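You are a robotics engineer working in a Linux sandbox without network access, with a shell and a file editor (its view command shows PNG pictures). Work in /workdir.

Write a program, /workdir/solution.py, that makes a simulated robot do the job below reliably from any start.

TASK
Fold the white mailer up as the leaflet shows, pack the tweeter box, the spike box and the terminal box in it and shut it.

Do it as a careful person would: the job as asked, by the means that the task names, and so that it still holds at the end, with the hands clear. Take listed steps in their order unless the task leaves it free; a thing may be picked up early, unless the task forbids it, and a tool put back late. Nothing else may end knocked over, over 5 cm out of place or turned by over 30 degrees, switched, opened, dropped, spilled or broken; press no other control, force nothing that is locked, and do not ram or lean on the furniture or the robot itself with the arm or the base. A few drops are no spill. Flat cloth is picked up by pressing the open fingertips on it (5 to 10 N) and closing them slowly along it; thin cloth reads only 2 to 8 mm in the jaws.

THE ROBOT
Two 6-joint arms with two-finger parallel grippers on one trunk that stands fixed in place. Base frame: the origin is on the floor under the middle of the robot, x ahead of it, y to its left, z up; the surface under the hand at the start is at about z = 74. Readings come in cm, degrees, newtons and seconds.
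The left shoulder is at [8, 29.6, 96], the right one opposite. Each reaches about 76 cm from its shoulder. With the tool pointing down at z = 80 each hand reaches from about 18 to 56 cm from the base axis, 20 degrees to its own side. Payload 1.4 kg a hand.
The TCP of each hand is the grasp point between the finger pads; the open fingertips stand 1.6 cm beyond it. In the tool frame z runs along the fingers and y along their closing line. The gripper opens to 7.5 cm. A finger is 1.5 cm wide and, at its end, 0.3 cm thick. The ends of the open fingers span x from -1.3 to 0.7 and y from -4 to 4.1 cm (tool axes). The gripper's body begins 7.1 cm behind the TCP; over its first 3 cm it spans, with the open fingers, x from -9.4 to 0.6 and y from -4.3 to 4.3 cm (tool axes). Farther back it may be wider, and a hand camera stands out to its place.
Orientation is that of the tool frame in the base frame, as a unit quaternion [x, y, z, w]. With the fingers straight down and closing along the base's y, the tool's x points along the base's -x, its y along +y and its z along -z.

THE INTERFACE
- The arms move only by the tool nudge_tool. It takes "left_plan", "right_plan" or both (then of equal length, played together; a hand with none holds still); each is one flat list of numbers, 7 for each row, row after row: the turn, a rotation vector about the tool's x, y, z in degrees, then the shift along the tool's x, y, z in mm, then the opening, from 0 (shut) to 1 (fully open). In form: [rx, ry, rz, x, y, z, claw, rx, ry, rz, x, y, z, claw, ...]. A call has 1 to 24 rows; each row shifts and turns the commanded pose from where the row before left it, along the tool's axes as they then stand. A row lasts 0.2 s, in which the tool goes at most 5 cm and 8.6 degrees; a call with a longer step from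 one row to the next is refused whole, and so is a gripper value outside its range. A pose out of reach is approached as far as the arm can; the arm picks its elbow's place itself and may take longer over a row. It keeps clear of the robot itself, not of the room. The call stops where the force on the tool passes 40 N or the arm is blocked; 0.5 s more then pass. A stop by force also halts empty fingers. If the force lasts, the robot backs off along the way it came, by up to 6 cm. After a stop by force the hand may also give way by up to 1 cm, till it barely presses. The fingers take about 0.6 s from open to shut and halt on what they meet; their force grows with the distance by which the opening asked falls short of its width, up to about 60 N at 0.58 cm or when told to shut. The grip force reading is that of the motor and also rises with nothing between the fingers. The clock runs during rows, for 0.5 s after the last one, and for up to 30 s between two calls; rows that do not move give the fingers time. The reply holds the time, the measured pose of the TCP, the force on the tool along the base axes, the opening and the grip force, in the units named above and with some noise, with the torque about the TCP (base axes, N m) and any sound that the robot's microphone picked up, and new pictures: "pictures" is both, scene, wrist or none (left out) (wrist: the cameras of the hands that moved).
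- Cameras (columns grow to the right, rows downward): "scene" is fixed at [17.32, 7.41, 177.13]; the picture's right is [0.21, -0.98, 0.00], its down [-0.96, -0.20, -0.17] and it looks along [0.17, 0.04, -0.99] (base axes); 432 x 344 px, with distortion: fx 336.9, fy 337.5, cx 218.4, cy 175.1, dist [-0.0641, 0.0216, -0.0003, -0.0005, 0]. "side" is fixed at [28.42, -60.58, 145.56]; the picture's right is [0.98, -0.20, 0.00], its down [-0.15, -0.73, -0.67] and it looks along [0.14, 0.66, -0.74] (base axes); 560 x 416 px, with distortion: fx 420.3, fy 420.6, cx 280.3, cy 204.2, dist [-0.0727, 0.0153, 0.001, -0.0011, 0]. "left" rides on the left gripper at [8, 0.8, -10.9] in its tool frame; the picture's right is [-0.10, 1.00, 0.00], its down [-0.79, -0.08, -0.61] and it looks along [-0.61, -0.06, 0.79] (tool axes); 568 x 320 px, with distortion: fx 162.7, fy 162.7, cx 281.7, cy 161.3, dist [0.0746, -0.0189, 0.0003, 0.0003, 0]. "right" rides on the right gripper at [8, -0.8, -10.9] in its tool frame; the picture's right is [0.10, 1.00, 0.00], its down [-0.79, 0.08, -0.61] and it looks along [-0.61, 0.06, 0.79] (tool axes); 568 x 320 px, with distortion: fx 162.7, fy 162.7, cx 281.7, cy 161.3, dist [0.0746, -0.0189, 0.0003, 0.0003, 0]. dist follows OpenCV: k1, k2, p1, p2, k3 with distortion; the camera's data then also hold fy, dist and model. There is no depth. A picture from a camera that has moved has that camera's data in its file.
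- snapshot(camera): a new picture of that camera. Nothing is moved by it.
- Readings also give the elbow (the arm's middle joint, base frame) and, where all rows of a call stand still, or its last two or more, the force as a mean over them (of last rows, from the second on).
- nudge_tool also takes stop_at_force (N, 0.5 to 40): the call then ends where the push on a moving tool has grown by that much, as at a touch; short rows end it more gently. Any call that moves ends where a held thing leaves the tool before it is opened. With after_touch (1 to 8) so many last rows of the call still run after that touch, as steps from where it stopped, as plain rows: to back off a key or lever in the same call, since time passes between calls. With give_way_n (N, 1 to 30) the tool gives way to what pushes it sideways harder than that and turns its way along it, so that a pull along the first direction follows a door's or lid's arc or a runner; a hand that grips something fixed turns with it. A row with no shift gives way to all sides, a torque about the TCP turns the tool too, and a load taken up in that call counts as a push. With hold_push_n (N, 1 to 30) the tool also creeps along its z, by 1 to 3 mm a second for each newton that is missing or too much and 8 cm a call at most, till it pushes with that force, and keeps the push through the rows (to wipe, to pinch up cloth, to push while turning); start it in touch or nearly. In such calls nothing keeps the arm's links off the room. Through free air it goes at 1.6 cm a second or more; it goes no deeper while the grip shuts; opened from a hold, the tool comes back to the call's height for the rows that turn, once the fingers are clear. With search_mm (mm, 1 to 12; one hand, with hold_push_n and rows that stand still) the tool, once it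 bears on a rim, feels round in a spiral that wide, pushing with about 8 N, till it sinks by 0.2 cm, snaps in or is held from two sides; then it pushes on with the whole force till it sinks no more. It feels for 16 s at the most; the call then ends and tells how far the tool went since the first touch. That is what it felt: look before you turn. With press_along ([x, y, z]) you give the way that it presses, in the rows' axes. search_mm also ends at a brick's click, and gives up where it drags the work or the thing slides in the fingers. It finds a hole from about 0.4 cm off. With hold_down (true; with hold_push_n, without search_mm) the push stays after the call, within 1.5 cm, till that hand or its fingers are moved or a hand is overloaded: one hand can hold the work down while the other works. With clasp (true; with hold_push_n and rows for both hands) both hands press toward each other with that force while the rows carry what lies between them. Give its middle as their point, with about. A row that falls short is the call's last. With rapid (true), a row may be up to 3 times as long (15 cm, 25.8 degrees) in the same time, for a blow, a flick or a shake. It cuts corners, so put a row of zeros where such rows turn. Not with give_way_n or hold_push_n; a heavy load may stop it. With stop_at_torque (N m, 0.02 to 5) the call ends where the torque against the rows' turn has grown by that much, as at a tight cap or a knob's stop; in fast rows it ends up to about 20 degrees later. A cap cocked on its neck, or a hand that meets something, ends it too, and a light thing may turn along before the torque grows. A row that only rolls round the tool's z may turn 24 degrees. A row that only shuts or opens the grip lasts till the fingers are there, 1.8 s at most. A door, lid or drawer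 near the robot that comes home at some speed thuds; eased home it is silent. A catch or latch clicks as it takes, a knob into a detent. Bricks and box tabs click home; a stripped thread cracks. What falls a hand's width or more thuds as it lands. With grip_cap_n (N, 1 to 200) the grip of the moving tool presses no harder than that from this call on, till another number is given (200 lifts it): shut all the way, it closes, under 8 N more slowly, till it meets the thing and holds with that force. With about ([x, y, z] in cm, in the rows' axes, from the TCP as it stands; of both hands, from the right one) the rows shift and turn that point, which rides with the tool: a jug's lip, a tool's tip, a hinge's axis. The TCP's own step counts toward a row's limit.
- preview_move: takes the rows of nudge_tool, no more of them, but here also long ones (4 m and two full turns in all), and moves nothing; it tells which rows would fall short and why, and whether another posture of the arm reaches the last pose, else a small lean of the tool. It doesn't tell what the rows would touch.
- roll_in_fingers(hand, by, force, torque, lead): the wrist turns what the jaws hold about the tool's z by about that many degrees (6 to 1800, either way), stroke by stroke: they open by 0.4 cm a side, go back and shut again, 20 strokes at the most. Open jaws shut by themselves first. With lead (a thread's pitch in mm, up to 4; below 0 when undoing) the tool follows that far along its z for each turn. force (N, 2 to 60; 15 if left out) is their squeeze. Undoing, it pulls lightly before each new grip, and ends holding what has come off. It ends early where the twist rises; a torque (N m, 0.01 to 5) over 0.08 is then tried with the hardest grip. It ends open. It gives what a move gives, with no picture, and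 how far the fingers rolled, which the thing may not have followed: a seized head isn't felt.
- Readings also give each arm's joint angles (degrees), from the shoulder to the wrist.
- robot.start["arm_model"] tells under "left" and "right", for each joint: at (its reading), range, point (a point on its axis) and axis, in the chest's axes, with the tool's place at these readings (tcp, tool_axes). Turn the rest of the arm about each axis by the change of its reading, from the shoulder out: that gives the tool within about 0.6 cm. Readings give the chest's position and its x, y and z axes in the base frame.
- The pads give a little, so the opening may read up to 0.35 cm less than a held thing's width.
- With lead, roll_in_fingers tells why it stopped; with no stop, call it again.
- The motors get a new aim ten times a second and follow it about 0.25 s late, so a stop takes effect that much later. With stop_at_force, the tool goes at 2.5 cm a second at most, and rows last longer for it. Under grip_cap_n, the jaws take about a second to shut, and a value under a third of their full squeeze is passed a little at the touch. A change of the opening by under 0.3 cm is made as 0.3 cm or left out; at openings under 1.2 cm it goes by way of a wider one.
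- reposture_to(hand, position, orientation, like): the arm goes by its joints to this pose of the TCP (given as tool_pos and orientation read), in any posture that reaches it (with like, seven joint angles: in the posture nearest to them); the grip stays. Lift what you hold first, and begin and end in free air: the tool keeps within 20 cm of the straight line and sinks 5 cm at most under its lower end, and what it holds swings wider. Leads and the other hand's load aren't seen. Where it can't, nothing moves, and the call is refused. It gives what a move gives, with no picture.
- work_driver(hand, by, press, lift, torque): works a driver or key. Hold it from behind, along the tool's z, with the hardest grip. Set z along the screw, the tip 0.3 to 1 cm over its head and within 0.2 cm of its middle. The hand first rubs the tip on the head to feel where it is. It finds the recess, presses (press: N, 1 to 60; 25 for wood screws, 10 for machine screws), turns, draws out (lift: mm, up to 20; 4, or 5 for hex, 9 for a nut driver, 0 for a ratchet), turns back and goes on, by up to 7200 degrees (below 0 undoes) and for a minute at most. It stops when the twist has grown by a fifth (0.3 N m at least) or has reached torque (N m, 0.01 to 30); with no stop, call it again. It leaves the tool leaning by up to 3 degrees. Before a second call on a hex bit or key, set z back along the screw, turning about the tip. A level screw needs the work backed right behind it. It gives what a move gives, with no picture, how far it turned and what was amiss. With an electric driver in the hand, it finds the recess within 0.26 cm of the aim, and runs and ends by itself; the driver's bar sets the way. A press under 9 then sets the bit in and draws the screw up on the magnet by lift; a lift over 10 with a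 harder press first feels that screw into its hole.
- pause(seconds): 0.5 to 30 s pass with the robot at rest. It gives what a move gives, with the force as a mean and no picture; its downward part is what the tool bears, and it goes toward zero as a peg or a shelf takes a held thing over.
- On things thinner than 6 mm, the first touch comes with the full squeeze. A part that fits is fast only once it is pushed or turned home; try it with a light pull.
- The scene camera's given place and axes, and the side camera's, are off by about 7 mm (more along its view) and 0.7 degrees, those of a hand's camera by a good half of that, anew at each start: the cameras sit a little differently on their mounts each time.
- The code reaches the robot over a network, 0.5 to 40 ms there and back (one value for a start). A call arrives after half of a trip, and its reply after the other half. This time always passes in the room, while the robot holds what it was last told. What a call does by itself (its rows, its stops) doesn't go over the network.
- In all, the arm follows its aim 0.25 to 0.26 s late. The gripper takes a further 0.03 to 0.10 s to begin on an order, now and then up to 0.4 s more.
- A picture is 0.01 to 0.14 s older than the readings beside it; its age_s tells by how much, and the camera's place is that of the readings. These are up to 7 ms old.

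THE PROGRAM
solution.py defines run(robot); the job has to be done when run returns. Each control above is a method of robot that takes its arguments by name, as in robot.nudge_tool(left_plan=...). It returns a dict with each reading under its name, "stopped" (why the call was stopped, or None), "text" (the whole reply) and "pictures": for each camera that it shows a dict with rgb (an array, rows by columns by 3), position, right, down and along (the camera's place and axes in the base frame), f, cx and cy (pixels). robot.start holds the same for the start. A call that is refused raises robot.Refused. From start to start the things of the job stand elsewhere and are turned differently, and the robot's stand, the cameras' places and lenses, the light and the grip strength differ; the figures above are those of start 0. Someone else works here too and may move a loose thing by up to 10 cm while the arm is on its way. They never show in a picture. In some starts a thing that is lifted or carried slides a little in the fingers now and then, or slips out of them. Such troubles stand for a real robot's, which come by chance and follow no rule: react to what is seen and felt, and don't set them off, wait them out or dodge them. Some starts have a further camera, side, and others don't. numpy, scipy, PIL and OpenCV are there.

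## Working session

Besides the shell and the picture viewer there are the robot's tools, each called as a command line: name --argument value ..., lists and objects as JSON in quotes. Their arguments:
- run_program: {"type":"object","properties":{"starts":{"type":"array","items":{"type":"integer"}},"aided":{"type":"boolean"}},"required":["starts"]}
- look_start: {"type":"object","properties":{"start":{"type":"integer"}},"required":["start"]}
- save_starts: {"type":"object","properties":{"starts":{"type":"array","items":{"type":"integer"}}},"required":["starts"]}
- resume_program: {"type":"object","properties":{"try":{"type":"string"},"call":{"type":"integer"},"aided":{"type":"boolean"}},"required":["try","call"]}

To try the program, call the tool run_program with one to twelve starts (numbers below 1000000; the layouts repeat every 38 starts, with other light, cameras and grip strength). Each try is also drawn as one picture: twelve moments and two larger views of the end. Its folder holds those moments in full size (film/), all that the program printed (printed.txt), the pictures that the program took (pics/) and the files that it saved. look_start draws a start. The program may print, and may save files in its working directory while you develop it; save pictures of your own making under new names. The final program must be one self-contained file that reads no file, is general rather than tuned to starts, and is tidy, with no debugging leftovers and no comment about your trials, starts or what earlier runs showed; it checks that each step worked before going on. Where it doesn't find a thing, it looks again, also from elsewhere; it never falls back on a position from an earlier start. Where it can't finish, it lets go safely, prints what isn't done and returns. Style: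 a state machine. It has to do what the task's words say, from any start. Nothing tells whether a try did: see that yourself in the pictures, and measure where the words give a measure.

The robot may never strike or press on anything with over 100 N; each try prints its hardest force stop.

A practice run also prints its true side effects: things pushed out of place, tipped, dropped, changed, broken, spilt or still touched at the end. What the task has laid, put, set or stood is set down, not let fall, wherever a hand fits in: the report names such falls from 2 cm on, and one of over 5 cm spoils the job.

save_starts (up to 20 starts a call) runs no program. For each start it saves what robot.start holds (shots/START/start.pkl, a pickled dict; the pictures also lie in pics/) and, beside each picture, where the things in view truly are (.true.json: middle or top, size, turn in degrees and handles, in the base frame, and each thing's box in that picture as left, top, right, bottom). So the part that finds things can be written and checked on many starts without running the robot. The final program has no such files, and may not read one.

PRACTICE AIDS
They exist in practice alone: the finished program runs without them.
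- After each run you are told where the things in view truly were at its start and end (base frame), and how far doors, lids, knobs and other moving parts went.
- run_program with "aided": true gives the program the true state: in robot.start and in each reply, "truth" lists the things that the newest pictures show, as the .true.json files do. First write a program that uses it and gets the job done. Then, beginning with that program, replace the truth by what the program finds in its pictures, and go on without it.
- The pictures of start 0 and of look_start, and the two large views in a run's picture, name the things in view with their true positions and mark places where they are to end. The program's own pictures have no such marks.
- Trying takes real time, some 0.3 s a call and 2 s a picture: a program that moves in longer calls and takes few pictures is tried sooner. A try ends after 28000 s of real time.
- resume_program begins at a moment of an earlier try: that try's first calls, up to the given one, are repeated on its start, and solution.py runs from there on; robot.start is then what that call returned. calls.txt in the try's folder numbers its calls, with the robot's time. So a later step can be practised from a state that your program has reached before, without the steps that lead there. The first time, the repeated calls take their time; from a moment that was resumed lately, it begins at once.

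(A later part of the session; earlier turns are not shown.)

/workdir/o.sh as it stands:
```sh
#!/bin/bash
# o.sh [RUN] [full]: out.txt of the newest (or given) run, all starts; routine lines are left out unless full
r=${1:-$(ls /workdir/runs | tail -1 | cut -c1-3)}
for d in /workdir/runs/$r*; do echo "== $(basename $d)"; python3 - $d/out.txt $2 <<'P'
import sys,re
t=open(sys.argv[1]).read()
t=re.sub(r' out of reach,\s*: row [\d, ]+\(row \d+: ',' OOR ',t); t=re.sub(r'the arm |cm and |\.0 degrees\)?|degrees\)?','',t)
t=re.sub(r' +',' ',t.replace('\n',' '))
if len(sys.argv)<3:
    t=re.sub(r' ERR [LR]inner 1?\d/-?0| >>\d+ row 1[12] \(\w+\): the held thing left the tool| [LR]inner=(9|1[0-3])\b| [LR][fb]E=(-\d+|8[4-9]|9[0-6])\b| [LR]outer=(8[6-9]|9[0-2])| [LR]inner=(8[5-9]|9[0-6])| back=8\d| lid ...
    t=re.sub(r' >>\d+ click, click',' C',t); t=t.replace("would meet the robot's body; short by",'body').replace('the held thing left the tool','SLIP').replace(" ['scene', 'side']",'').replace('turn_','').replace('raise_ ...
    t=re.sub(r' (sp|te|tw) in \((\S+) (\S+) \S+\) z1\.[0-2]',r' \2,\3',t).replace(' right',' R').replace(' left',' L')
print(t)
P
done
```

```bash
cd /workdir; ./o.sh 142
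```

```text
== 142_start47
#0 survey table 15.5 -39.5 68.5 (36.0 -3.0 0) (35.4 2.2 -40) #92 park spike R (31.0 -36.0 -14) #131 park terminal R (59.0 -33.0 -3) #170 park tweeter L (42.0 46.0 24) #194 blank moved to (36.5 -2.4 1) #213 rfront front=16 #233 rback lid=5 #254 sback front=21 #279 sfront #300 slide #316 ears R #344 ears L #372 roll R C #411 roll L C #450 pack spike -5.5,0.4 #477 pack terminal 5.6,0.6 #503 pack tweeter -0.1,0.5 #529 bend_tuck tuck=55 #548 wing L Lwing=92 #563 wing R Rwing=94 #578 shut G 48,108(45,111)/46,108 M(-0.1 0.4 1) G 53,107(50,110)/52,107 M(-0.1 0.4 1) G 54,108(50,113)/52,109 M(-0.1 0.4 1) G 52,110(45,119)/50,114 M(-0.1 0.5 2) G 53,115(46,120)/50,116 M(-0.1 0.5 2) lid=91 tuck=85 moved (0.0 0.4 2) DONE t=924 real 1669 
== 142_start83
#0 survey table 14.5 -45.5 63.5 (36.0 -3.0 0) (30.2 5.8 -103) #80 park terminal R (55.0 -34.0 -5) >>92 row 1 (right): SLIP park: stopped in row 1 (right hand): SLIP te now (54.9 -34.4 -5) #121 park tweeter L (40.0 46.0 25) #146 blank moved to (35.5 -1.6 -19) #165 blank moved to (36.5 -2.3 1) #184 rfront front=17 #205 rback lid=7 #225 sback #250 sfront >>253 L OOR body 0.4 0 #272 slide #288 ears R #316 ears L #344 roll R C #385 roll L C #424 pack spike -5.4,0.3 #452 pack terminal 5.5,0.3 #479 pack tweeter -0.3,0.1 #505 bend_tuck tuck=55 #524 wing L Lwing=93 #539 wing R Rwing=95 #554 shut G 42,108(42,108)/40,109 M(0.1 -0.0 0) G 49,114(50,112)/47,115 M(0.1 0.0 0) lid=90 tuck=87 DONE t=950 real 1812 
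== 142_start84
#0 survey table 15.5 -39.5 67.5 (37.0 -3.0 0) (31.5 12.7 -109) te now (34.1 -14.2 -32) #74 park spike R (56.0 -33.0 -3) #115 park terminal R (31.0 -35.0 -11) #153 park tweeter L (43.0 46.0 23) #179 blank moved to (35.8 -1.4 -17) #198 blank moved to (37.2 -2.2 1) #217 rfront front=17 #237 rback lid=10 #257 sback #282 sfront #303 slide moved (-0.2 -0.5 1) #319 ears R #347 ears L #375 roll R C #413 roll L C #451 pack spike -5.6,0.5 #480 pack terminal 5.6,-0.3 #506 pack tweeter -0.2,0.4 #530 bend_tuck tuck=54 #549 wing L Lwing=92 #564 wing R Rwing=91 #579 shut G 39,113(41,111)/38,112 M(0.0 -0.1 -1) G 47,116(49,113)/46,116 M(0.0 -0.1 -1) >>605 row 2 (right): SLIP lid=90 tuck=86 DONE t=946 real 1786 
== 142_start85
#0 survey table 13.5 -39.5 68.5 (36.0 -3.0 0) (35.4 2.4 -39) ['scene'] #90 park spike R (31.0 -36.0 -13) #128 park terminal R (59.0 -33.0 -3) >>138 row 6 (right): SLIP park: stopped in row 6 (right hand): SLIP te now (47.9 -25.0 15) #164 park terminal R (59.0 -33.0 -3) #203 park tweeter L (42.0 46.0 24) #227 blank moved to (36.8 -2.2 2) #245 rfront front=15 #265 rback lid=11 #285 sback #309 sfront #328 slide #343 ears R #370 ears L #398 roll R C #435 roll L Louter=51 Linner=57 #478 roll L #506 roll L C #530 pack spike -5.9,0.3 #558 pack terminal 5.2,0.6 #582 pack tweeter -0.3,0.2 #606 bend_tuck tuck=52 #624 wing L Lwing=93 #638 wing R Rwing=94 #652 shut G 38,114(40,111)/36,114 M(0.1 -0.0 -0) G 46,119(48,114)/44,119 M(0.1 -0.0 -0) >>677 row 2 (right): SLIP lid=91 tuck=85 DONE t=1062 real 1932 
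== 142_start86
#0 survey table 16.5 -39.5 67.5 (40.0 -3.0 0) (30.3 12.1 -53) #74 park spike R (59.0 -33.0 -3) #113 park terminal R (31.0 -35.0 -11) #139 blank moved to (40.5 -2.4 1) #158 rfront front=18 #178 rback lid=10 #199 sback #224 sfront #247 slide moved (0.3 -0.5 0) #264 ears R #292 ears L back=90 #320 roll R Router=49 Rinner=57 #360 roll R C >>375 row 2 (right): SLIP #392 roll L C #431 pack spike -5.6,0.1 #458 pack terminal 5.4,0.0 #484 pack tweeter -0.2,0.3 #509 bend_tuck tuck=53 #531 wing L Lwing=93 #546 wing R Rwing=94 #561 shut G 43,110(42,110)/41,110 M(0.2 0.0 -0) G 49,112(49,111)/47,112 M(0.2 0.0 -0) lid=90 tuck=86 DONE t=963 real 1770 
== 142_start87
#0 survey table 14.5 -39.5 68.5 (36.0 -3.0 0) (27.7 11.2 -55) ['scene'] #76 park spike R (59.0 -33.0 -3) #112 park terminal R (31.0 -33.0 -7) #149 park tweeter L (42.0 46.0 24) #173 blank moved to (36.6 -2.6 2) #191 rfront front=16 #210 rback lid=10 #229 sback #253 sfront #273 slide #289 ears R #316 ears L #343 roll R C #381 roll L >>403 row 3 (left): SLIP C #421 pack spike pack: the spike box is not where it was sp MISSEEN None true (59.4 -33.0 178) #432 seek spike #447 pack spike pack: the spike box has moved sp MISSEEN (59.4 -36.8 -5) true (59.4 -33.0 178) #475 park terminal R (34.0 -33.0 -6) sp MISSEEN (59.4 -36.8 -5) true (59.4 -33.0 178) #500 pack spike pack: the spike box has moved GIVE UP pack failed again and again t=741 real 1388 
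== 142_start88
#0 survey table 27.5 -54.5 54.5 (40.0 -3.0 0) (44.3 -8.8 -97) ['scene'] #75 park tweeter L (55.0 35.0 6) #98 blank >>102 row 24 (left): was blocked moved to (40.9 1.8 -10) #118 blank moved (-0.3 -4.2 10) #135 rfront front=15 #154 rback lid=10 #173 sback #197 sfront #217 slide moved (-0.3 -0.5 0) #232 ears R #259 ears L #286 roll R C #324 roll L C #363 pack spike -5.7,0.5 #390 pack terminal 5.4,-0.2 #414 pack tweeter -0.6,0.5 #438 bend_tuck tuck=57 #456 wing L Lwing=95 #470 wing R Rwing=96 #484 shut G 42,113(42,111)/39,114 M(0.2 -0.3 0) G 47,116(49,112)/45,116 M(0.2 -0.3 0) lid=90 tuck=85 moved (0.4 -0.4 -0) DONE t=907 real 1721 
== 142_start89
#0 survey table 16.5 -49.5 58.5 (38.0 -3.0 0) (36.0 -13.0 -25) #74 park spike R (31.0 -43.0 -27) #114 park tweeter L (42.0 46.0 114) #139 blank moved to (38.6 -1.9 2) #158 rfront front=17 #178 rback lid=10 #198 sback #223 sfront #244 slide moved (0.1 -0.8 0) #261 ears R #289 ears L #317 roll R C #357 roll L C #397 pack spike -5.8,0.5 #424 pack terminal 5.3,0.6 #450 pack tweeter -0.2,0.3 #476 bend_tuck tuck=54 #495 wing L Lwing=91 #510 wing R Rwing=94 #525 shut G 42,112(43,106)/41,110 M(0.1 -0.2 -1) G 46,116(49,112)/45,116 M(0.0 -0.1 -1) lid=91 tuck=85 DONE t=910 real 1723 
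== 142_start90
#0 survey table 27.5 -44.5 63.5 (40.0 -3.0 0) (42.1 1.8 -70) ['scene'] #72 park spike R (55.0 -37.0 -8) #113 park tweeter L (42.0 46.0 24) #137 blank moved to (40.5 0.5 -3) #155 blank moved (0.1 -2.7 4) #172 rfront front=18 #192 rback lid=7 #211 sback #235 sfront #256 slide #271 ears R #298 ears L #325 roll R C #362 roll L C #400 pack spike -5.6,0.3 #427 pack terminal 5.2,0.5 #452 pack tweeter 0.0,-0.1 #476 bend_tuck tuck=53 #495 wing L Lwing=94 #509 wing R Rwing=94 #523 shut G 37,116(41,111)/36,115 M(0.1 -0.1 -0) G 42,120(47,116)/41,122 M(0.1 -0.2 -0) >>551 row 2 (right): SLIP lid=90 tuck=86 moved (0.2 -0.5 -0) DONE t=916 real 1716 
== 142_start91
#0 survey table 15.5 -34.5 72.5 (37.0 -3.0 0) (33.1 17.2 -148) ['scene'] #73 park spike R (31.0 -31.0 -2) #138 park terminal R (60.0 -29.0 -179) #178 park tweeter L (30.0 45.0 32) #202 blank >>203 R OOR body 2.0 1 >>204 R OOR body 0.4 0 >>206 R OOR body 0.5 0 >>207 R OOR body 0.6 0 >>208 R OOR body 0.6 0 >>209 R OOR body 0.5 0 >>210 R OOR body 0.6 0 >>211 R OOR body 0.6 0 turn blank: the way is out of reach >>212 R OOR would meet the other arm; short by 0.7 0 >>213 R OOR would meet the other arm; short by 1.8 0 >>215 L OOR would meet the other arm; short by 1.3 0 >>216 L OOR would meet the other arm; short by 4.0 2 >>217 L OOR would meet the other arm; short by 3.0 1 >>218 L OOR would meet the other arm; short by 3.9 1 >>219 L OOR would meet the other arm; short by 4.7 1 >>220 L OOR would meet the other arm; short by 3.7 1 #243 blank >>244 R OOR body 2.1 1 >>245 R OOR body 0.4 0 >>247 R OOR body 0.6 0 >>248 R OOR body 0.6 0 >>249 R OOR body 0.6 0 >>250 R OOR body 0.6 0 >>251 R OOR body 0.5 0 >>252 R OOR body 0.6 0 turn blank: the way is out of reach >>253 R OOR would meet the other arm; short by 1.8 0 >>255 L OOR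 would meet the other arm; short by 2.3 1 >>256 L OOR would meet the other arm; short by 4.2 1 >>257 L OOR would meet the other arm; short by 3.0 0 >>258 L OOR would meet the other arm; short by 3.8 1 >>259 L OOR would meet the other arm; short by 4.7 1 >>260 L OOR would meet the other arm; short by 3.6 0 #283 blank >>284 R OOR body 2.2 1 >>285 R OOR body 0.4 0 >>287 R OOR body 0.5 0 >>288 R OOR body 0.6 0 >>289 R OOR body 0.6 0 >>290 R OOR body 0.6 0 >>291 R OOR body 0.6 0 >>292 R OOR body 0.6 0 turn blank: the way is out of reach >>293 R OOR would meet the other arm; short by 1.3 0 >>294 R OOR would meet the other arm; short by 1.8 0 >>295 L OOR would meet the other arm; short by 2.6 1 >>296 L OOR would meet the other arm; short by 4.3 1 >>297 L OOR would meet the other arm; short by 2.9 0 >>298 L OOR would meet the other arm; short by 3.7 0 >>299 L OOR would meet the other arm; short by 4.5 0 >>300 L OOR would meet the other arm; short by 3.8 0 GIVE UP turn blank failed again and again t=296 real 606 
== 142_start92
#0 survey table 17.5 -49.5 58.5 (40.0 -3.0 0) (38.7 -10.3 19) ['scene'] #78 park spike R (53.0 -43.0 165) #115 park terminal R (31.0 -43.0 -27) #154 park tweeter L (42.0 46.0 24) #178 blank moved to (40.1 -2.1 1) #196 rfront front=17 #215 rback lid=10 #234 sback #258 sfront #278 slide moved (0.4 -0.6 0) ERR RbE -30/-39 #294 ears R #321 ears L #348 roll R C #386 roll L C #423 pack spike -5.8,0.7 #451 pack terminal >>462 row 4 (right): SLIP pack: stopped in row 4 (right hand): SLIP te now (34.6 -38.8 -20) #475 pack terminal 5.5,0.3 #500 pack tweeter >>510 row 4 (left): SLIP pack: the tweeter box is not in the fingers #521 pack tweeter >>532 row 4 (left): SLIP pack: the tweeter box is not in the fingers #543 pack tweeter >>553 row 4 (left): SLIP pack: the tweeter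 box is not in the fingers GIVE UP pack failed again and again t=820 real 1430 
== 142_start93
#0 survey table 16.5 -38.5 68.5 (39.0 -3.0 0) (32.2 2.1 -78) #75 park spike R (59.0 -32.0 -2) #113 park terminal R (31.0 -34.0 -9) #152 park tweeter L (43.0 46.0 23) #178 blank moved to (39.3 -2.6 3) #197 rfront front=17 #217 rback lid=10 #237 sback #262 sfront #283 slide moved (-0.3 -0.5 0) #299 ears R #327 ears L RbE=97 #355 roll R C #393 roll L C #431 pack spike -5.8,0.5 #458 pack terminal 5.2,0.6 #483 pack tweeter -0.3,0.2 #508 bend_tuck tuck=52 #527 wing L Lwing=92 #542 wing R Rwing=96 #557 shut G 42,114(43,110)/40,114 M(0.1 -0.0 1) G 43,120(46,115)/43,119 M(0.1 -0.0 1) lid=91 tuck=85 DONE t=920 real 1722 
```

```bash
cd /workdir; cat src/goods.py src/pack.py src/plan.py src/table.py
```

```text
GOODS = {"spike box": (7.5, 4.0, 1.6), "terminal box": (7.0, 4.5, 1.6), "tweeter box": (5.6, 5.6, 1.8)}


def footprint(name, margin=0.0):
    a, b = np.array(GOODS[name][:2]) / 2 + margin
    return np.array([(-a, -b, 0), (a, -b, 0), (a, b, 0), (-a, b, 0)])


def box_colour(view, rgb, name):
    """How far colours are those of a box: red for the spikes, green for the terminals, blue for the tweeter."""
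    red, green = view.tint(rgb + 8)
    amount = {"spike box": np.minimum(red - 0.05, -1.5 * green - 0.1), "terminal box": np.minimum(green - 0.12, -red),
              "tweeter box": np.minimum(-red - 0.48, -red - 0.3 - green)}[name]
    return np.clip(amount / 0.3, 0, 1) * (rgb.max(-1) > 25)


def box_match(view, ink, name, poses, height, offsets):
    """For poses (x, y, yaw), how well a box's outline parts its colour from what lies round it."""
    corners, tall = footprint(name), GOODS[name][2]
    rim = np.linspace(corners, np.roll(corners, -1, 0), 8)[1:-1].reshape(-1, 3) @ [1, 1j, 0]
    outs = np.tile([-1j, 1, 1j, -1], 6)
    spin = np.exp(1j * np.radians(poses[:, 2:]))
    rim, outs = rim * spin + poses[:, :1] + 1j * poses[:, 1:2], outs * spin
    facing = ((complex(*view.pose[:2, 3]) - rim) * outs.conj()).real > 0
    z = np.where(facing, height, height + tall)

    def ink_at(offset):
        p = rim + offset * outs
        return view.sample(view.project(np.stack([p.real, p.imag, z], -1)), ink)

    return np.mean([(ink_at(-offset) - ink_at(offset)).mean(1) for offset in offsets], 0)


def in_sight(view, frames, points):
    """Which points a view shows from above, past the robot and the mailer."""
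    seen = view.sees(points) & view.looks_down_on(points)
    seen[seen] = card_on_sight(frames, view.pose[:3, 3], points[seen]) < 0
    return seen


def spot_box(views, frames, name, points, allowed=True):
    """Over a grid of places on the level where a box would lie: where its colour is seen most, and how much of it."""
    raised = points + Z * GOODS[name][2] / 2
    seen = np.array([in_sight(view, frames, raised) for view in views])
    colour = np.array([box_colour(view, view.sample(view.project(raised)), name) for view in views])
    votes = cv2.GaussianBlur((colour * seen).sum(0) / np.maximum(seen.sum(0), 1) * allowed, (0, 0), 2.5 / math.dist(*points[:2, 0]))
    return raised.reshape(-1, 3)[votes.argmax()], votes.max()


def find_box(views, frames, name, points, allowed=True):
    """Seeks a box over a grid of places on the level where it would lie; gives its pose, or None."""
    height, (centre, amount) = points[0, 0, 2], spot_box(views, frames, name, points, allowed)
    if amount < 0.015:
        return None
    around = centre + grid([-3, 0, 3], [-3, 0, 3], 0)
    worth = [in_sight(view, frames, around).mean() ** 2 * view.focal[0] / np.linalg.norm(view.pose[:3, 3] - centre) for view in views]
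    chosen = [(views[k], worth[k]) for k in np.argsort(worth)[::-1][:4] if worth[k] > 0.3 * max(worth)]
    if not chosen:
        return None
    inks = [(0.5 * box_colour(view, view.rgb, name) + 0.5 * view.unlike_wood(view.rgb)).astype(np.float32) for view, _ in chosen]
    best, score = np.array([*centre[:2], 0.0]), 0.0
    for shift, swing, counts, offsets in ((3, 85, (13, 18), (0.3, 0.7)), (0.6, 9, (9, 9), (0.15, 0.3)), (0.15, 2, (5, 7), (0.15, 0.3))):
        steps = np.linspace(-shift, shift, counts[0])
        poses = best + np.stack(np.meshgrid(steps, steps, np.linspace(-swing, swing, counts[1])), -1).reshape(-1, 3)
        scores = sum(w * box_match(view, ink, name, poses, height, offsets) for (view, w), ink in zip(chosen, inks))
        best, score = poses[scores.argmax()], scores.max() / sum(w for _, w in chosen)
    return shifted(level(*best), z=height - TABLE) if score > 0.2 else None


SLOTS = {"spike box": (-5.7, -18, 0.0), "terminal box": (5.2, 18, 0.0), "tweeter box": (-0.3, 0, 0.7)}
GRIP_HEIGHT = 1.0
PACKING_LEANS = (24, 19, 29, 15, 33)
OPEN_FINGERS = np.array([(x, s * y, z) for s in (-1, 1) for x, y, z in ((0.7, 4.2, TIP), (-0.9, 4.2, TIP), (-2, 4.9, 0.4), (0.7, 4.9, 0.4))])


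def like_turns(name):
    return (0, 90, 180, 270) if GOODS[name][0] == GOODS[name][1] else (0, 180)


def grips(name, leans, skews=(0,)):
    """Tool poses, in a box's own axes, that take it across its width: the likeliest first."""
    return [tip_at([0, 0, GOODS[name][2] - GRIP_HEIGHT], turn(Z, a + skew) @ aimed(leaning(X, lean), -X))
            for skew in skews for lean in leans for a in like_turns(name)]


def rim_of(name, pose):
    corners = footprint(name)
    return apply(pose, np.linspace(corners, np.roll(corners, -1, 0), 5).reshape(-1, 3))


class Bench:
    """What is on the table at one moment, and which moves it leaves free. All poses are in the base frame."""

    def __init__(self, rig, table, frames, boxes, caution=0):
        self.rig, self.table, self.frames, self.boxes, self.caution = rig, table, frames, boxes, caution
        outlines = [apply(F, outline) for F, outline in zip(frames, OUTLINES.values())]
        self.card = cells_under(outline for outline in outlines if outline[:, 2].min() < TABLE + 2)

    def card_gap(self, centres, radii):
        gaps = [np.hypot(np.maximum(0, -depth_inside(outline, p)), p[:, 2] - CARD / 2) - radii
                for outline, p in zip(OUTLINES.values(), (apply(inverse(F), centres) for F in self.frames))]
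        return np.min(gaps)

    def reaches(self, hand, T, margin, clearance=0.6):
        """Whether the arm reaches a pose clear of the robot, the table, what stands on it and the mailer."""
        arm = self.rig.arms[hand]
        read = arm.errors.read(T)
        if arm.margin(read) < margin or arm.body_clearance(read) < clearance:
            return False
        centres, radii = (a[2:arm.kin.HAND + 6] for a in arm.kin.spheres(T))
        beside = np.maximum(centres[:, 1] - self.table.right + 6.5, centres[:, 2] - TABLE - 8)
        room = np.min([value_at(self.table.room, centres) - 1, centres[:, 2] - TABLE, beside], 0) - radii
        return room.min() > 0.4 and self.card_gap(centres, radii) > 0.7

    def can_take(self, hand, name, T):
        """Whether the open hand can come down to a pose without touching another thing."""
        fingers = apply(T, OPEN_FINGERS)
        if any(depth_inside(apply(pose, footprint(other)), fingers).max() > -0.5 for other, pose in self.boxes.items() if other != name):
            return False
        if not self.reaches(hand, T, 2 + self.caution, 0.8 + self.caution):
            return False
        if min(self.card_gap(fingers + Z * z, 0.0) for z in (0.6, 3, 6)) < 0.7:
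            return False
        return self.rig.reachable(hand, [inverse(self.rig.work) @ P for P in (*way_down(self.rig, hand, T), shifted(T, z=-0.5))])

    def hands_for(self, pose):
        return HANDS if pose[1, 3] > 0 else HANDS[::-1]

    def packing_grip(self, name, pose):
        """A hand and a grip that hold the box as it must be held in the mailer, or None."""
        hand = self.hands_for(pose)[0]
        return next(((hand, G) for G in grips(name, PACKING_LEANS) if self.can_take(hand, name, pose @ G)), None)

    def spots(self, name, hand, busy):
        """Places where a box could lie, lengthwise to the arm and outside the busy cells: the best first."""
        out = (CELLS - self.rig.arms[hand].kin.points[0])[..., :2]
        reach, free = np.linalg.norm(out, axis=2), distance_from(busy)
        others = [np.linalg.norm(CELLS - pose[:3, 3], axis=2) - 6 for other, pose in self.boxes.items() if other != name]
        slack = np.min([free - 0.5, self.table.inside + 0.5, self.table.room - 4, reach - 21, 60 - reach, *others], 0)
        worth = np.minimum(slack, 7) - 0.04 * np.linalg.norm(CELLS - self.boxes[name][:3, 3], axis=2) - 0.03 * np.abs(reach - 40)
        cells = np.argwhere(slack > 3.2)
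        poses = (level(*CELLS[i, j, :2], math.degrees(math.atan2(*out[i, j, ::-1]))) for i, j in sorted(cells, key=lambda c: -worth[tuple(c)])[:400:3])
        return [pose for pose in poses if value_at(free, rim_of(name, pose)).min() > 1.4]

    def laid(self, name, pose):
        """A box's pose with the height of what it lies on."""
        return shifted(pose, z=TABLE + CARD * value_at(self.card, rim_of(name, pose)).any() - pose[2, 3])

    def takes(self, hand, name):
        """The grips by which a hand can lift a box at all."""
        every = grips(name, (24, 12, 34, 0, -15, 40, -30), (0, 12, -12, 24, -24))
        return list(islice((G for G in every if self.can_take(hand, name, self.boxes[name] @ G)), 6))

    def parking(self, name, busy):
        """A hand, its grip on a box and its pose to set that down outside the busy cells, or None."""
        for hand in self.hands_for(self.boxes[name]):
            takes = self.takes(hand, name)
            for spot in self.spots(name, hand, busy)[:40] if takes else ():
                puts = ((G, self.laid(name, spot) @ frame(turn(Z, a)) @ G) for G in takes for a in like_turns(name))
                for G, put in puts if self.packing_grip(name, spot) else ():
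                    if self.can_take(hand, name, put):
                        return hand, G, put
        return None

    def carrying(self, hand, start, goal):
        """The lowest way from above one pose to above another that keeps hand and box off the mailer."""
        for height in (3.5, 7, 11, 15):
            way = [shifted(start, z=height), shifted(goal, z=height)]
            if all(self.reaches(hand, T, -5) and self.card_gap(T[None, :3, 3] + 2 * Z, 4.5) > 0 for T in between(way)[1:-1]):
                return way + [shifted(goal, z=3)]
        return [shifted(start, z=7), mirrored(REST, hand), shifted(goal, z=7), shifted(goal, z=3)]

    def following(self, hand, points):
        """Poses in which the shut fingers follow points on the table, from the first for as far as they can."""
        arm, best = self.rig.arms[hand], []

        def pose(point, roll):
            out = arm.outward(point)
            lean = np.interp((point - arm.kin.points[0]) @ out, [13, 19, 26, 42, 46, 50, 58, 66, 70], [-30, -8, -5, -6, -2, 8, 26, 44, 54])
            return standing(point, aimed(leaning(out, lean), turn(Z, roll * SIDES[hand]) @ -out))

        inside = value_at(self.table.inside, np.array(points))
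        least = np.minimum.accumulate(inside)
        onto_the_edge = (least < 1.5) & (inside > np.maximum(least + 1, -1.5))
        points = points[:np.argmax(np.r_[onto_the_edge, True])]
        for roll in (45, 0, 90, -45, -90):
            way = list(takewhile(lambda T: self.reaches(hand, T, 4), (pose(point, roll) for point in points)))
            best = max(best, way, key=len)
            if len(best) == len(points):
                break
        return best

    def drawing(self, name, busy):
        """A hand and a way along which its fingertip can draw a box out of the busy cells and into reach, or None."""
        start = self.boxes[name][:3, 3] * [1, 1, 0] + TABLE * Z
        card = distance_from(self.card)
        hand = self.hands_for(self.boxes[name])[0]
        spots = sorted((spot[:3, 3] for spot in self.spots(name, hand, busy)), key=lambda spot: np.linalg.norm(spot - start))
        for behind, spot in ((behind, spot) for behind in (6, 4, 2) for spot in spots[:12]):
            line = np.linspace(start, spot, 8)
            gaps = np.min([value_at(card, line) - 4.5] + [np.linalg.norm(line - pose[:3, 3], axis=1) - 8.5 for other, pose in self.boxes.items() if other != name], 0)
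            if gaps.min() > min(0, gaps[0]) - 0.5:
                way = self.following(hand, line - np.outer(np.linspace(behind, 2, 8), unit(spot - start)))
                if len(way) > 4:
                    return hand, way
        return None

    def clearing(self, name, now, later, must_grip):
        """The move, if any, that takes a box out of the cells that are needed, or makes it fit to be packed."""
        def clear_of(busy):
            return value_at(distance_from(busy), rim_of(name, self.boxes[name])).min() > 0

        fit = self.packing_grip(name, self.boxes[name]) is not None
        if fit and clear_of(later):
            return None
        goals = [later]
        if not clear_of(now) or must_grip and not fit:
            flat = bool(self.frames[:, 2, 2].min() > 0.9)
            goals += [np.abs(CELLS[..., 1]) > 9] * flat + [now]
        if any(self.takes(hand, name) for hand in HANDS):
            return next((("park", *move) for move in (self.parking(name, busy) for busy in goals) if move), None)
        return next((("draw", *move) for move in (self.drawing(name, busy) for busy in (later, now, self.card)) if move), None)


def way_down(rig, hand, T):
    """Poses by way of which a hand comes to hover above a pose; near the arm's foot they lie farther out."""
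    arm = rig.arms[hand]
    out = arm.outward(T[:3, 3])
    near = np.clip(28 - (T[:3, 3] - arm.kin.points[0]) @ out, 0, 8)
    return [shifted(T, *10 * Z + 0.8 * near * out), shifted(T, *5 * Z + 0.25 * near * out)]


def take(rig, hand, name, T):
    """Comes down on a box, grips it and lifts it; gives how far above the planned pose it was gripped."""
    rig.move({hand: [way_down(rig, hand, T)[-1], shifted(T, z=0.6)]}, step=1.5)
    rig.settle(hand, T, 2, 0.15)
    rig.move({hand: [0] * 2}, grip_cap_n=25)
    high = rig.pose(hand)[2, 3] - T[2, 3]
    rig.move({hand: [0 if holds(rig, hand, name) else JAWS, shifted(rig.aim(hand), z=3.5)]}, step=1.5)
    check_held(rig, hand, name)
    return high


def holds(rig, hand, name):
    return rig.arms[hand].claw == 0 and -0.7 < rig.arms[hand].opening - GOODS[name][1] < 1.2


def check_held(rig, hand, name):
    if not holds(rig, hand, name):
        raise Trouble(f"the {name} is not in the fingers")


def set_down(rig, hand, name, T, opening):
    rig.move({hand: shifted(T, z=0.8)}, step=1.5, patience=0)
    check_held(rig, hand, name)
    rig.settle(hand, shifted(T, z=0.15), 2, 0.15)
    rig.move({hand: [opening] * 2}, grip_cap_n=200)


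def beside_the_tray(s, lean=24):
    return tip_at([s * 24, -1, 6], aimed(leaning(Y, lean), -Y))


def put_in_the_tray(rig, hand, name, lean, high):
    """Takes the held box over the side wall and sets it down in its slot, the fingers leaning away from the near wall."""
    s, (x, tilt, drop), (_, width, tall) = SIDES[hand], SLOTS[name], GOODS[name]
    z = CARD + tall - GRIP_HEIGHT + high + drop + abs(cos_sin(tilt)[1]) * width / 2
    T = tip_at([x, 0.4, z], turn(Y, -tilt) @ aimed(leaning(Y, lean), -Y))
    rig.travel({hand: [shifted(beside_the_tray(s, lean), x=-s * 7, z=5), shifted(T, y=-0.5, z=9.5)]})
    check_held(rig, hand, name)
    rig.move({hand: shifted(T, z=3)}, step=2, patience=0)
    rig.settle(hand, shifted(T, z=2.5), 1, 0.15)
    set_down(rig, hand, name, T, width + 0.5)
    here = rig.aim(hand)
    rig.move({hand: [shifted(here, *-2 * here[:3, 2]), shifted(here, -1.5 * np.sign(tilt), -1, 10)]}, step=2)
    rest(rig, hand, by_way_of=[shifted(beside_the_tray(s), y=-2, z=8)])


def rectangle(half, y0, y1):
    return np.array([(-half, y0, 0), (half, y0, 0), (half, y1, 0), (-half, y1, 0)], float)


def between(poses, count=8):
    return [blend(A, B, k / count) for A, B in zip(poses, poses[1:]) for k in range(count)] + poses[-1:]


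class Plan:
    """Where the mailer lies for each stage: across the robot for its long walls, then facing it for all the rest."""
    STAGES = ("turning", "walls", "sliding", "sides", "packing")

    def __init__(self, table):
        self.table = table
        self.across = max((level(x, -3, 0) for x in np.arange(np.clip(table.front + 10.5, 36, 42), 42.5)),
                          key=lambda pose: self.room(pose) - 0.1 * abs(pose[0, 3] - 40))
        self.facing = level(np.clip(table.front + 10, 40, 41.5), np.clip(table.right + 35.5, 0, 1.5), -90)

    def room(self, pose):
        """How far, up to 3 cm, the flat blank keeps from what stands round it."""
        return min(value_at(self.table.room, apply(pose, EDGES)).min(), 3)

    def drags(self, pose):
        """The poses by way of which the flat blank is turned across, clear of what stands round it."""
        straight = between([pose, self.across], max(6, round(gap(pose, self.across)[1] / 7.5)))
        shifts = [max(np.arange(-12, 12.5), key=lambda x: self.room(shifted(T, x=x)) - 0.1 * abs(x)) for T in straight[1:-1]]
        shifts = np.r_[0, np.convolve(shifts, [0.25, 0.5, 0.25], "same"), 0]
        return [shifted(T, x=x) for T, x in zip(straight, shifts)]

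    def needs(self, stage, pose):
        """The cells of the table that card and hands pass low over: in this stage, and from this stage on."""
        k = self.STAGES.index(stage)
        across, facing = pose if k in (1, 2) else self.across, pose if k > 2 else self.facing
        cells = [blank_cells(between(self.drags(pose), 2)) if k == 0 else None,
                 blank_cells([across]) | cells_under([apply(across, rectangle(6, -22.5, 38.5))]),
                 cells_under(apply(T, r) for T in between([across, facing], 12) for r in (rectangle(25.3, -6, 6), rectangle(15.4, -8, 8))),
                 cells_under(apply(facing, r) for r in (rectangle(26.5, -14.5, 14.5), rectangle(37.5, -3.5, 6.7))),
                 cells_under([apply(facing, rectangle(17, -14, 20))])]
        return cells[k], np.any(cells[k:], 0)


HOOKS = [(np.array([s * x, y, 0.0]), unit([-s, slant, 0])) for s in (-1, 1)
         for x, y, slant in ((15.9, -6.6, 1), (15.9, 6.6, -1), (12.2, 13.7, -0.13), (9.4, 24.9, -1))]


def squeezing(bench, poses):
    """For each hand, a way and forces by which two fingertips in opposed corners take the flat blank far along the poses."""
    def apart(pair):
        return pair[0][1, 3] > pair[1][1, 3] and bench.rig.arms_gap(*pair) > 2.2

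    def hooked(hand, seat, way_in):
        seats = [apply(T, seat) for T in poses]
        return max((bench.following(hand, [apply(poses[0], seat - run_up * way_in), *seats]) for run_up in (3.2, 1.8)), key=len)

    ways = {(hand, k): hooked(hand, *hook) for hand in HANDS for k, hook in enumerate(HOOKS)}
    best, choice = 2, None
    for i, j in np.ndindex(len(HOOKS), len(HOOKS)):
        line = HOOKS[j][0] - HOOKS[i][0]
        if np.linalg.norm(line) < 18 or (opposed := min(unit(line) @ HOOKS[i][1], -unit(line) @ HOOKS[j][1])) < 0.7:
            continue
        count = len(list(takewhile(apart, zip(ways["left", i], ways["right", j]))))
        if count + opposed - 1 > best:
            best, choice = count + opposed - 1, (count, {"left": (i, unit(line)), "right": (j, -unit(line))})
    if not choice:
        raise Trouble("the hands cannot reach round the blank")
    count, hooks = choice
    return {hand: (ways[hand, k][:count], [0 * Z] + [T[:3, :3] @ (2.5 * line + HOOKS[k][1]) for T in poses])
            for hand, (k, line) in hooks.items()}


def headings(way):
    """The directions in which the fingers' end arrives at the poses of a way; shorter where it hardly moves."""
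    tips = np.array([apply(T, [0, 0, TIP]) for T in way])
    steps = np.diff(tips, axis=0, prepend=tips[:1])
    return steps / np.maximum(np.linalg.norm(steps, axis=1, keepdims=True), 1)


def sliding_aim(rig, hand, T, force, heading):
    aim = shifted(rig.pushing(hand, T, force + 2.5 * heading - 4 * Z), *0.15 * force - 0.3 * Z)
    return blend(T, aim, min(1, 6.5 / gap(T, aim)[0]))


def slide_fingers(rig, ways):
    """Sets shut fingers on the table and slides them along their ways, each pushing sideways with its forces."""
    rig.travel({hand: [shifted(way[0], z=8), shifted(way[0], z=3.5)] for hand, (way, _) in ways.items()}, 0)
    aims = {hand: [sliding_aim(rig, hand, *place) for place in zip(way, forces, headings(way))] for hand, (way, forces) in ways.items()}
    rig.move({hand: way[:2] for hand, way in aims.items()}, step=0.6)
    longest = max(gap(A, B)[0] for way in aims.values() for A, B in zip(way[1:], way[2:]))
    rig.move({hand: between(way[1:], math.ceil(longest / 1.3)) for hand, way in aims.items()}, step=4.5, hold_push_n=3)
    misses = np.array([(apply(way[-1], [0, 0, TIP]) - rig.tip(hand)) * [1, 1, 0] for hand, (way, _) in ways.items()])
    if len(ways) > 1:
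        line = unit(rig.tip("left") - rig.tip("right"))
        misses -= np.outer((misses - misses.mean(0)) @ line, line)
    rig.move({hand: shifted(rig.aim(hand), *np.clip(miss, -3, 3)) for hand, miss in zip(ways, misses)}, step=1)
    loose = {hand: shifted(rig.pose(hand), *-0.3 * forces[len(way) - 1]) for hand, (way, forces) in ways.items()}
    rig.move({hand: [T, shifted(T, z=7)] for hand, T in loose.items()}, step=2)
    rest(rig, *ways)


CELLS = grid(np.arange(0, 96.0), np.arange(-75, 86.0), TABLE)
COLUMN = 8.5


def cells_under(outlines):
    """Marks the cells of the table that any of the outlines covers."""
    mask = np.zeros(CELLS.shape[:2], np.uint8)
    for outline in outlines:
        cv2.fillPoly(mask, [np.round((outline - CELLS[0, 0])[:, 1::-1] * 16).astype(np.int32)], 1, shift=4)
    return mask > 0


def blank_cells(poses):
    return cells_under(apply(pose, outline) for pose in poses for outline in OUTLINES.values())


def distance_from(mask):
    """For each cell, how far off the nearest marked one is; below 0 inside the marks."""
    outside, inside = (cv2.distanceTransform(m.astype(np.uint8), cv2.DIST_L2, 5) for m in (~mask, mask))
    return np.clip(np.where(mask, 0.5 - inside, outside - 0.5), -99, 99)


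def value_at(field, points):
    i, j = (np.clip(np.round(points[..., k] - CELLS[0, 0, k]).astype(int), 0, field.shape[k] - 1) for k in (0, 1))
    return field[i, j]


def run_round(good, start):
    """First and last index of the unbroken run of true values about an index."""
    bad = np.flatnonzero(~np.r_[False, good, False]) - 1
    return bad[bad < start].max() + 1, bad[bad > start].min() - 1


class Table:
    """The wooden top: its edges, and what stands on it or beside it and must be left alone."""

    def __init__(self, views, blank):
        wood, _, seen = np.sum([view.materials(CELLS) for view in views], 0)
        self.known = (seen > 0) & (distance_from(blank_cells([blank])) > 1.5)
        self.bare = self.known & (wood > 0.45 * seen)
        x, y = CELLS[:, 0, 0], CELLS[0, :, 1]
        middle = (y > -36) & (y < 56)
        rows = self.bare[:, middle].sum(1) >= np.maximum(0.55 * self.known[:, middle].sum(1), 5)
        self.front = x[run_round(rows, np.searchsorted(x, 50))[0]] - 0.5
        middle = (x > self.front + 2) & (x < 62)
        columns = self.bare[middle].sum(0) >= 0.4 * self.known[middle].sum(0)
        self.right, self.left = y[list(run_round(columns, np.searchsorted(y, 0)))] + [-0.5, 0.5]
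        self.inside = np.minimum(CELLS[..., 0] - self.front, np.minimum(CELLS[..., 1] - self.right, self.left - CELLS[..., 1]))
        other = cv2.morphologyEx((self.known & ~self.bare & (self.inside > 2)).astype(np.uint8), cv2.MORPH_OPEN, np.ones((3, 3), np.uint8))
        _, labels, sizes, _ = cv2.connectedComponentsWithStats(other)
        self.standing = (other > 0) & (sizes[labels, cv2.CC_STAT_AREA] > 200) | (CELLS[..., 1] > self.left + 1)
        self.room = distance_from(self.standing | (np.hypot(CELLS[..., 0], CELLS[..., 1]) < COLUMN))
```

```bash
cd /workdir; cat tmp/lg.sh tmp/v1.py; ls runs/142_start87 runs/142_start87/pics | tr '\n' ' ' | cut -c1-3000; echo; tmp/lg.sh runs/142_start92 500 560
```

```text
#!/bin/bash
# lg.sh RUN_DIR_SUFFIX from to
awk -v a=$2 -v b=$3 '$1>=a && $1<=b' /workdir/runs/$1/log.txt | grep -v 'snapshot\|pause' | sed "s/nudge_tool//; s/{'grip_cap_n': 200}//; s/  */ /g; s/\[ /[/g; s/\. / /g; s/\.\]/]/g; s/ |\$//; s/ \]/]/g" | cut -d' ' -f1,3- | sed 's/ tip / /g'
exec(open('/workdir/off.py').read())
rows=[]
for a in sys.argv[1:]:
    run,n=a.split(':'); d=look(run,int(n)); ims=[]
    for v in [v for v in d['views'] if v.camera!='side']:
        im=np.clip(v.rgb-4,0,255).astype(np.uint8)[...,::-1]
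        P=np.vstack([apply(F,o) for F,o in zip(placed(d['M'],{**d['folds'],**d['expected'],**d['true']}),OUTLINES.values())]); p=v.project(P)
        lo=np.clip(p.min(0)-15,0,v.size).astype(int); hi=np.clip(p.max(0)+15,0,v.size).astype(int)
        im=im[lo[1]:hi[1],lo[0]:hi[0]]
        if v.camera in HANDS: im=im[::-1,::-1]
        sc=min(450/im.shape[1],330/im.shape[0]); im=cv2.resize(im,None,fx=sc,fy=sc,interpolation=cv2.INTER_CUBIC)
        cv2.putText(im,f'{a} {v.camera} x{sc:.1f}',(3,14),0,.45,(0,0,255),1)
        ims.append(np.pad(im,((0,332-im.shape[0]),(0,452-im.shape[1]),(0,0))))
    rows.append(np.hstack(ims))
cv2.imwrite('/workdir/tmp/a.png',np.vstack(rows))
runs/142_start87: calls.txt ck_0.pkl ck_112.pkl ck_149.pkl ck_173.pkl ck_191.pkl ck_210.pkl ck_229.pkl ck_253.pkl ck_273.pkl ck_289.pkl ck_316.pkl ck_343.pkl ck_381.pkl ck_421.pkl ck_432.pkl ck_447.pkl ck_475.pkl ck_500.pkl ck_76.pkl film film.png log.txt look_056.pkl look_095.pkl look_131.pkl look_169.pkl look_186.pkl look_205.pkl look_224.pkl look_248.pkl look_268.pkl look_285.pkl look_311.pkl look_338.pkl look_356.pkl look_376.pkl look_393.pkl look_416.pkl look_432.pkl look_442.pkl look_460.pkl look_495.pkl look_513.pkl out.txt pics printed.txt solution.py  runs/142_start87/pics: 000_left.json 000_left.png 000_right.json 000_right.png 000_scene.json 000_scene.png 000_side.json 000_side.png 003_scene.json 003_scene.png 007_left.json 007_left.png 008_right.json 008_right.png 011_left.json 011_left.png 012_right.json 012_right.png 016_left.json 016_left.png 017_right.json 017_right.png 020_left.json 020_left.png 021_right.json 021_right.png 025_left.json 025_left.png 026_right.json 026_right.png 029_left.json 029_left.png 030_right.json 030_right.png 034_left.json 034_left.png 035_right.json 035_right.png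 038_left.json 038_left.png 039_right.json 039_right.png 043_left.json 043_left.png 044_right.json 044_right.png 048_left.json 048_left.png 049_right.json 049_right.png 052_left.json 052_left.png 053_right.json 053_right.png 057_left.json 057_left.png 058_right.json 058_right.png 062_scene.json 062_scene.png 063_left.json 063_left.png 064_right.json 064_right.png 089_right.json 089_right.png 091_right.json 091_right.png 106_scene.json 106_scene.png 107_left.json 107_left.png 108_right.json 108_right.png 129_right.json 129_right.png 131_right.json 131_right.png 146_scene.json 146_scene.png 147_left.json 147_left.png 148_right.json 148_right.png 170_left.json 170_left.png 172_left.json 172_left.png 187_scene.json 187_scene.png 188_left.json 188_left.png 189_right.json 189_right.png 206_scene.json 206_scene.png 207_left.json 207_left.png 208_right.json 208_right.png 227_scene.json 227_scene.png 228_left.json 228_left.png 229_right.json 229_right.png 248_scene.json 248_scene.png 249_left.json 249_left.png 250_right.json 250_right.png 275_scene.json 275_scene.png 276_left.json 276_left.png 277_right.json 277_right.png 297_scene.json 297_scene.png 298_left.json 298_left.png 299_right.json 299_right.png 315_scene.json 315_scene.png 316_left.json 316_left.png 317_right.json 317_right.png 343_scene.json 343_scene.png 344_left.json 344_left.png 345_right.json 345_right.png 372_scene.json 372_scene.png 373_left.json 373_left.png 374_right.json 374_right.png 392_scene.json 392_scene.png 393_right.json 393_right.png 412_scene.json 412_scene.png 413_left.json 413_left.png 414_right.json 414_right.png 431_scene.json 431_scene.png 432_left.json 432_left.png 454_scene.json 454_scene.png 455_left.json 455_left.png 456_right.json 456_right.png 465_right.json 465_right.png 470_scene.json 470_scene.png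 471_left.json 471_left.png 472_right.json 472_right.png 475_scene
awk: fatal: cannot open file `/workdir/runs/runs/142_start92/log.txt' for reading: No such file or directory
```

```bash
cd /workdir; tmp/lg.sh 142_start92 500 560; ls runs/142_start87/pics | grep png | tr '\n' ' ' | cut -c1200-3000; echo; tmp/lg.sh 142_start87 421 447; cat off.py
```

```text
502 l [42.3 46.4 79.9] z [22 10] aim [42.3 46.2 79.8] F [-0 0 2] g 7.5 | 
507 l [42.1 46.3 75.4] z [22 10] aim [42.1 46.2 75.4] F [2 0 -0] g 7.5 | 
508 l [42.1 46.1 74.8] z [22 10] aim [42.2 46 74.8] F [-1 -1 1] g 7.5 | 
509 {'grip_cap_n': 25} l [42.1 46 74.6] z [22 10] aim [42.2 46 74.8] F [-0 -0 0] g 5.5 | 
510 l [42.2 46 78.4] z [22 10] aim [42.2 46 78.3] F [-2 0 0] g 4.4 | 
511 l [42.2 46 78.4] z [22 9] aim [42.2 46 78.3] F [1 0 1] g 2.8 | r [35.1 -28.9 93.3] z [10 -0] aim [35.3 -29 93.4] F [-1 -0 -2] g 0.0 | 
512 l [39.6 44.7 93.2] z [22 9] aim [39.6 44.9 93.5] F [-1 -0 -1] g 5.3 | 
513 l [35.3 29.1 94.1] z [11 0] aim [35.3 29 93.4] F [1 1 0] g 0.0 | r [35.3 -29 93.3] z [9 0] aim [35.3 -29 93.4] F [-0 -0 0] g 0.0 | 
514 reposture_to {'hand': 'left', 'position': [35.24288889511214, 29.04050187708827, 95.28781604239862], 'like': [1.2, 3.6, 0.0, 104.8, 59.5, 89.9, 2.4], 'orientation': [-0.010321772119087184, 0.9949670678821279, -0.0038231201989599225, 0.09959607724356966]} 
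515 reposture_to {'hand': 'right', 'position': [35.013123157048796, -29.2349311153801, 94.89443978237504], 'like': [0.7, 7.4, 0.0, 103.0, 62.6, 89.2, 4.2], 'orientation': [0.02989947906656563, 0.99753103200481, 0.008347141625170725, 0.06299354384106284]} 
520 l [-29.7 -4.5 19.7] z [-0 10] aim [-29.7 -4.3 19.4] F [-2 0 0] g 7.5 | 
523 l [41.9 46.1 79.8] z [21 10] aim [41.9 45.9 79.8] F [1 1 1] g 7.5 | 
528 l [41.6 46 75.4] z [22 9] aim [41.8 46 75.4] F [-1 0 0] g 7.5 | 
529 l [41.7 45.8 74.7] z [21 9] aim [41.9 45.9 74.8] F [-0 -0 1] g 7.5 | 
530 l [41.7 46 74.7] z [22 9] aim [41.9 46.1 74.8] F [-2 -1 1] g 7.5 | 
531 {'grip_cap_n': 25} l [41.7 46 74.7] z [22 9] aim [41.9 46.1 74.8] F [-1 -1 1] g 5.5 | 
532 l [41.9 46.1 78.5] z [22 9] aim [41.9 46.1 78.3] F [1 -1 -0] g 1.9 | 
533 l [41.9 46 78.4] z [22 9] aim [41.9 46.1 78.3] F [0 -0 1] g 0.0 | r [35.3 -29 93.4] z [10 -0] aim [35.3 -29 93.4] F [1 0 0] g 0.0 | 
534 l [39.1 44.7 93.4] z [22 9] aim [39.3 44.9 93.5] F [-2 -0 -1] g 2.5 | 
535 l [35.4 29.3 93.8] z [11 0] aim [35.3 29 93.4] F [3 -1 1] g 0.0 | r [35.3 -29 93.4] z [10 -0] aim [35.3 -29 93.4] F [1 -0 1] g 0.0 | 
536 reposture_to {'hand': 'left', 'position': [35.24288889511214, 29.04050187708827, 95.28781604239862], 'like': [0.9, 4.0, 0.0, 105.2, 58.8, 90.0, 2.1], 'orientation': [-0.010321772119087188, 0.9949670678821279, -0.0038231201989599247, 0.0995960772435697]} 
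537 reposture_to {'hand': 'right', 'position': [35.001870416585255, -29.123481029504028, 94.9724733146118], 'like': [0.8, 6.7, 0.0, 103.5, 62.2, 89.6, 4.2], 'orientation': [0.028954804340116602, 0.9974039909477093, 0.010435892016802733, 0.06509984873270491]} 
542 l [-29.6 -4.6 19.5] z [-0 10] aim [-29.6 -4.4 19.4] F [-0 1 -0] g 7.5 | 
545 l [41.6 45.9 79.7] z [22 9] aim [41.7 45.9 79.8] F [1 -0 1] g 7.5 | 
550 l [41.3 46.1 75.4] z [22 10] aim [41.4 46 75.4] F [-0 1 1] g 7.5 | 
551 l [41.4 45.8 74.8] z [22 10] aim [41.5 45.8 74.8] F [-1 -0 2] g 7.5 | 
552 {'grip_cap_n': 25} l [41.5 45.8 74.8] z [22 10] aim [41.5 45.8 74.8] F [1 1 1] g 5.5 | 
553 l [41.5 45.9 78.3] z [21 10] aim [41.5 45.8 78.3] F [-1 -1 -1] g 2.0 | 
554 l [41.5 45.9 78.3] z [22 10] aim [41.5 45.8 78.3] F [-0 1 -0] g 0.4 | r [35.3 -28.9 93.4] z [10 0] aim [35.3 -29 93.4] F [-1 -1 0] g 0.0 | 
555 l [38.9 44.6 93.5] z [22 10] aim [38.9 44.7 93.5] F [0 0 -1] g 2.9 | 
556 l [35.3 28.7 93.6] z [10 -0] aim [35.3 29 93.4] F [1 0 0] g 0.0 | r [35.4 -29 93.4] z [10 -0] aim [35.3 -29 93.4] F [0 -1 0] g 0.0 | 
557 reposture_to {'hand': 'left', 'position': [35.238161180139926, 28.877209809625928, 95.29069329919487], 'like': [1.8, 4.1, 0.0, 105.6, 58.7, 89.8, 3.2], 'orientation': [-0.009829749182491895, 0.994958901794529, -0.008708764372632185, 0.09941990340940783]} 
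558 reposture_to {'hand': 'right', 'position': [34.996236054730645, -29.221394281210436, 94.97595517462463], 'like': [0.7, 6.7, 0.0, 103.5, 61.9, 89.3, 4.2], 'orientation': [0.03235588078799372, 0.9971325512927264, 0.008465011831392064, 0.06788310324068866]} 
480_scene.png 481_left.png 482_right.png 491_right.png 493_right.png 498_scene.png 499_left.png 500_right.png 518_right.png 520_right.png 533_scene.png 534_left.png 535_right.png 544_right.png 546_right.png 551_scene.png 552_left.png 553_right.png 

423 r [59.5 -32.3 79.8] z [24 -0] aim [59.2 -32.3 79.6] F [-0 0 1] g 7.5 | 
426 l [34.1 28.9 100.1] z [10 -0] aim [34 29 100.2] F [-0 0 0] g 7.5 | 
427 r [56.3 -32.3 92.8] z [24 -0] aim [56.5 -32.3 93.5] F [-4 0 -2] g 7.5 | 
428 l [35.1 28.9 93.3] z [10 -0] aim [35.3 29 93.4] F [0 -1 1] g 0.0 | r [35.4 -29.1 93.3] z [10 -0] aim [35.3 -29 93.4] F [3 -1 0] g 0.0 | 
433 l [-45.3 -11.9 25.6] z [-9 12] aim [-45.3 -11.9 25.5] F [0 1 1] g 0.0 | r [45.5 -13 25.3] z [9 12] aim [45.2 -12.8 25.5] F [-0 -1 -2] g 0.0 | 
438 l [-29.2 -3.9 19.3] z [-0 10] aim [-29 -4.1 19.4] F [-1 -1 0] g 0.0 | r [28.9 -4.8 19.2] z [-0 10] aim [29 -4.7 19.4] F [0 -0 0] g 0.0 | 
443 r [28.9 -4.7 19.1] z [-0 10] aim [29 -4.5 19.4] F [1 -0 1] g 7.5 | 
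445 l [-29.2 -4.1 19.2] z [-0 10] aim [-29 -4.3 19.4] F [-0 -0 0] g 7.4 | 
"""offline helpers"""
import sys,time,pickle,glob,os; sys.path[:0]=['/workdir']
import tl
for f in 'kin calib mailer view outline track rig eyes table goods fold lid plan pack job'.split():
    if os.path.exists(f'/workdir/src/{f}.py'): exec(compile(open(f'/workdir/src/{f}.py').read(),f'src/{f}.py','exec'))
np.set_printoptions(precision=2,suppress=True,linewidth=170)
def unpack(d):
    v=View.__new__(View); v.__dict__.update(d); v.rgb=v.rgb.astype(np.float32)+4; v.wood=np.array([.37,.03]); return v
def setup(st):
    class R: start=tl.start(st)
    g=Rig(R); return g,Eyes(g)
def survey(st,run='078'):
    g,e=setup(st); V=[e.place(unpack(d)) for d in pickle.load(open(f'/workdir/runs/{run}_start{st}/views.pkl','rb'))]
    F=[v for v in V if v.camera not in HANDS]; H=[v for v in V if v.camera in HANDS]
    c=f'/workdir/tmp/cal_{run}_{st}.pkl'
    if os.path.exists(c):
        x,e.fixed,B=pickle.load(open(c,'rb'))
        for h in HANDS: g.arms[h].errors.x=x[h]
        for v in V: e.place(v)
    else:
        B=search_blank(F,(15,65),(-30,35),np.arange(0,360,4)); B=fit_mailer(F[:1],B,{},{},(8,4,3))[0]
        B=e.calibrate(H,F,B); pickle.dump(({h:g.arms[h].errors.x for h in HANDS},e.fixed,B),open(c,'wb'))
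    x,y,a=tl.flatpose(tl.truth(st)); M=level(x,y,np.degrees(a))
    return g,e,F,H,B,B@inverse(M)
class Unp(pickle.Unpickler):
    def persistent_load(s,i): return None if i=='robot' else globals().get(i) or globals()[i.replace('Dev','')]
def ck(run,n): return Unp(open(glob.glob(f'/workdir/runs/{run}/ck_{n}.pkl')[0],'rb')).load()
def look(run,n=None):
    d=pickle.load(open(run if n is None else f'/workdir/runs/{run}/look_{n:03d}.pkl','rb'))
    d['views']=[unpack_png(v) for v in d['views']]; return d
def unpack_png(d):
    v=View.__new__(View); v.__dict__.update(d); v.rgb=cv2.imdecode(v.rgb,1).astype(np.float32)+4; return v
```

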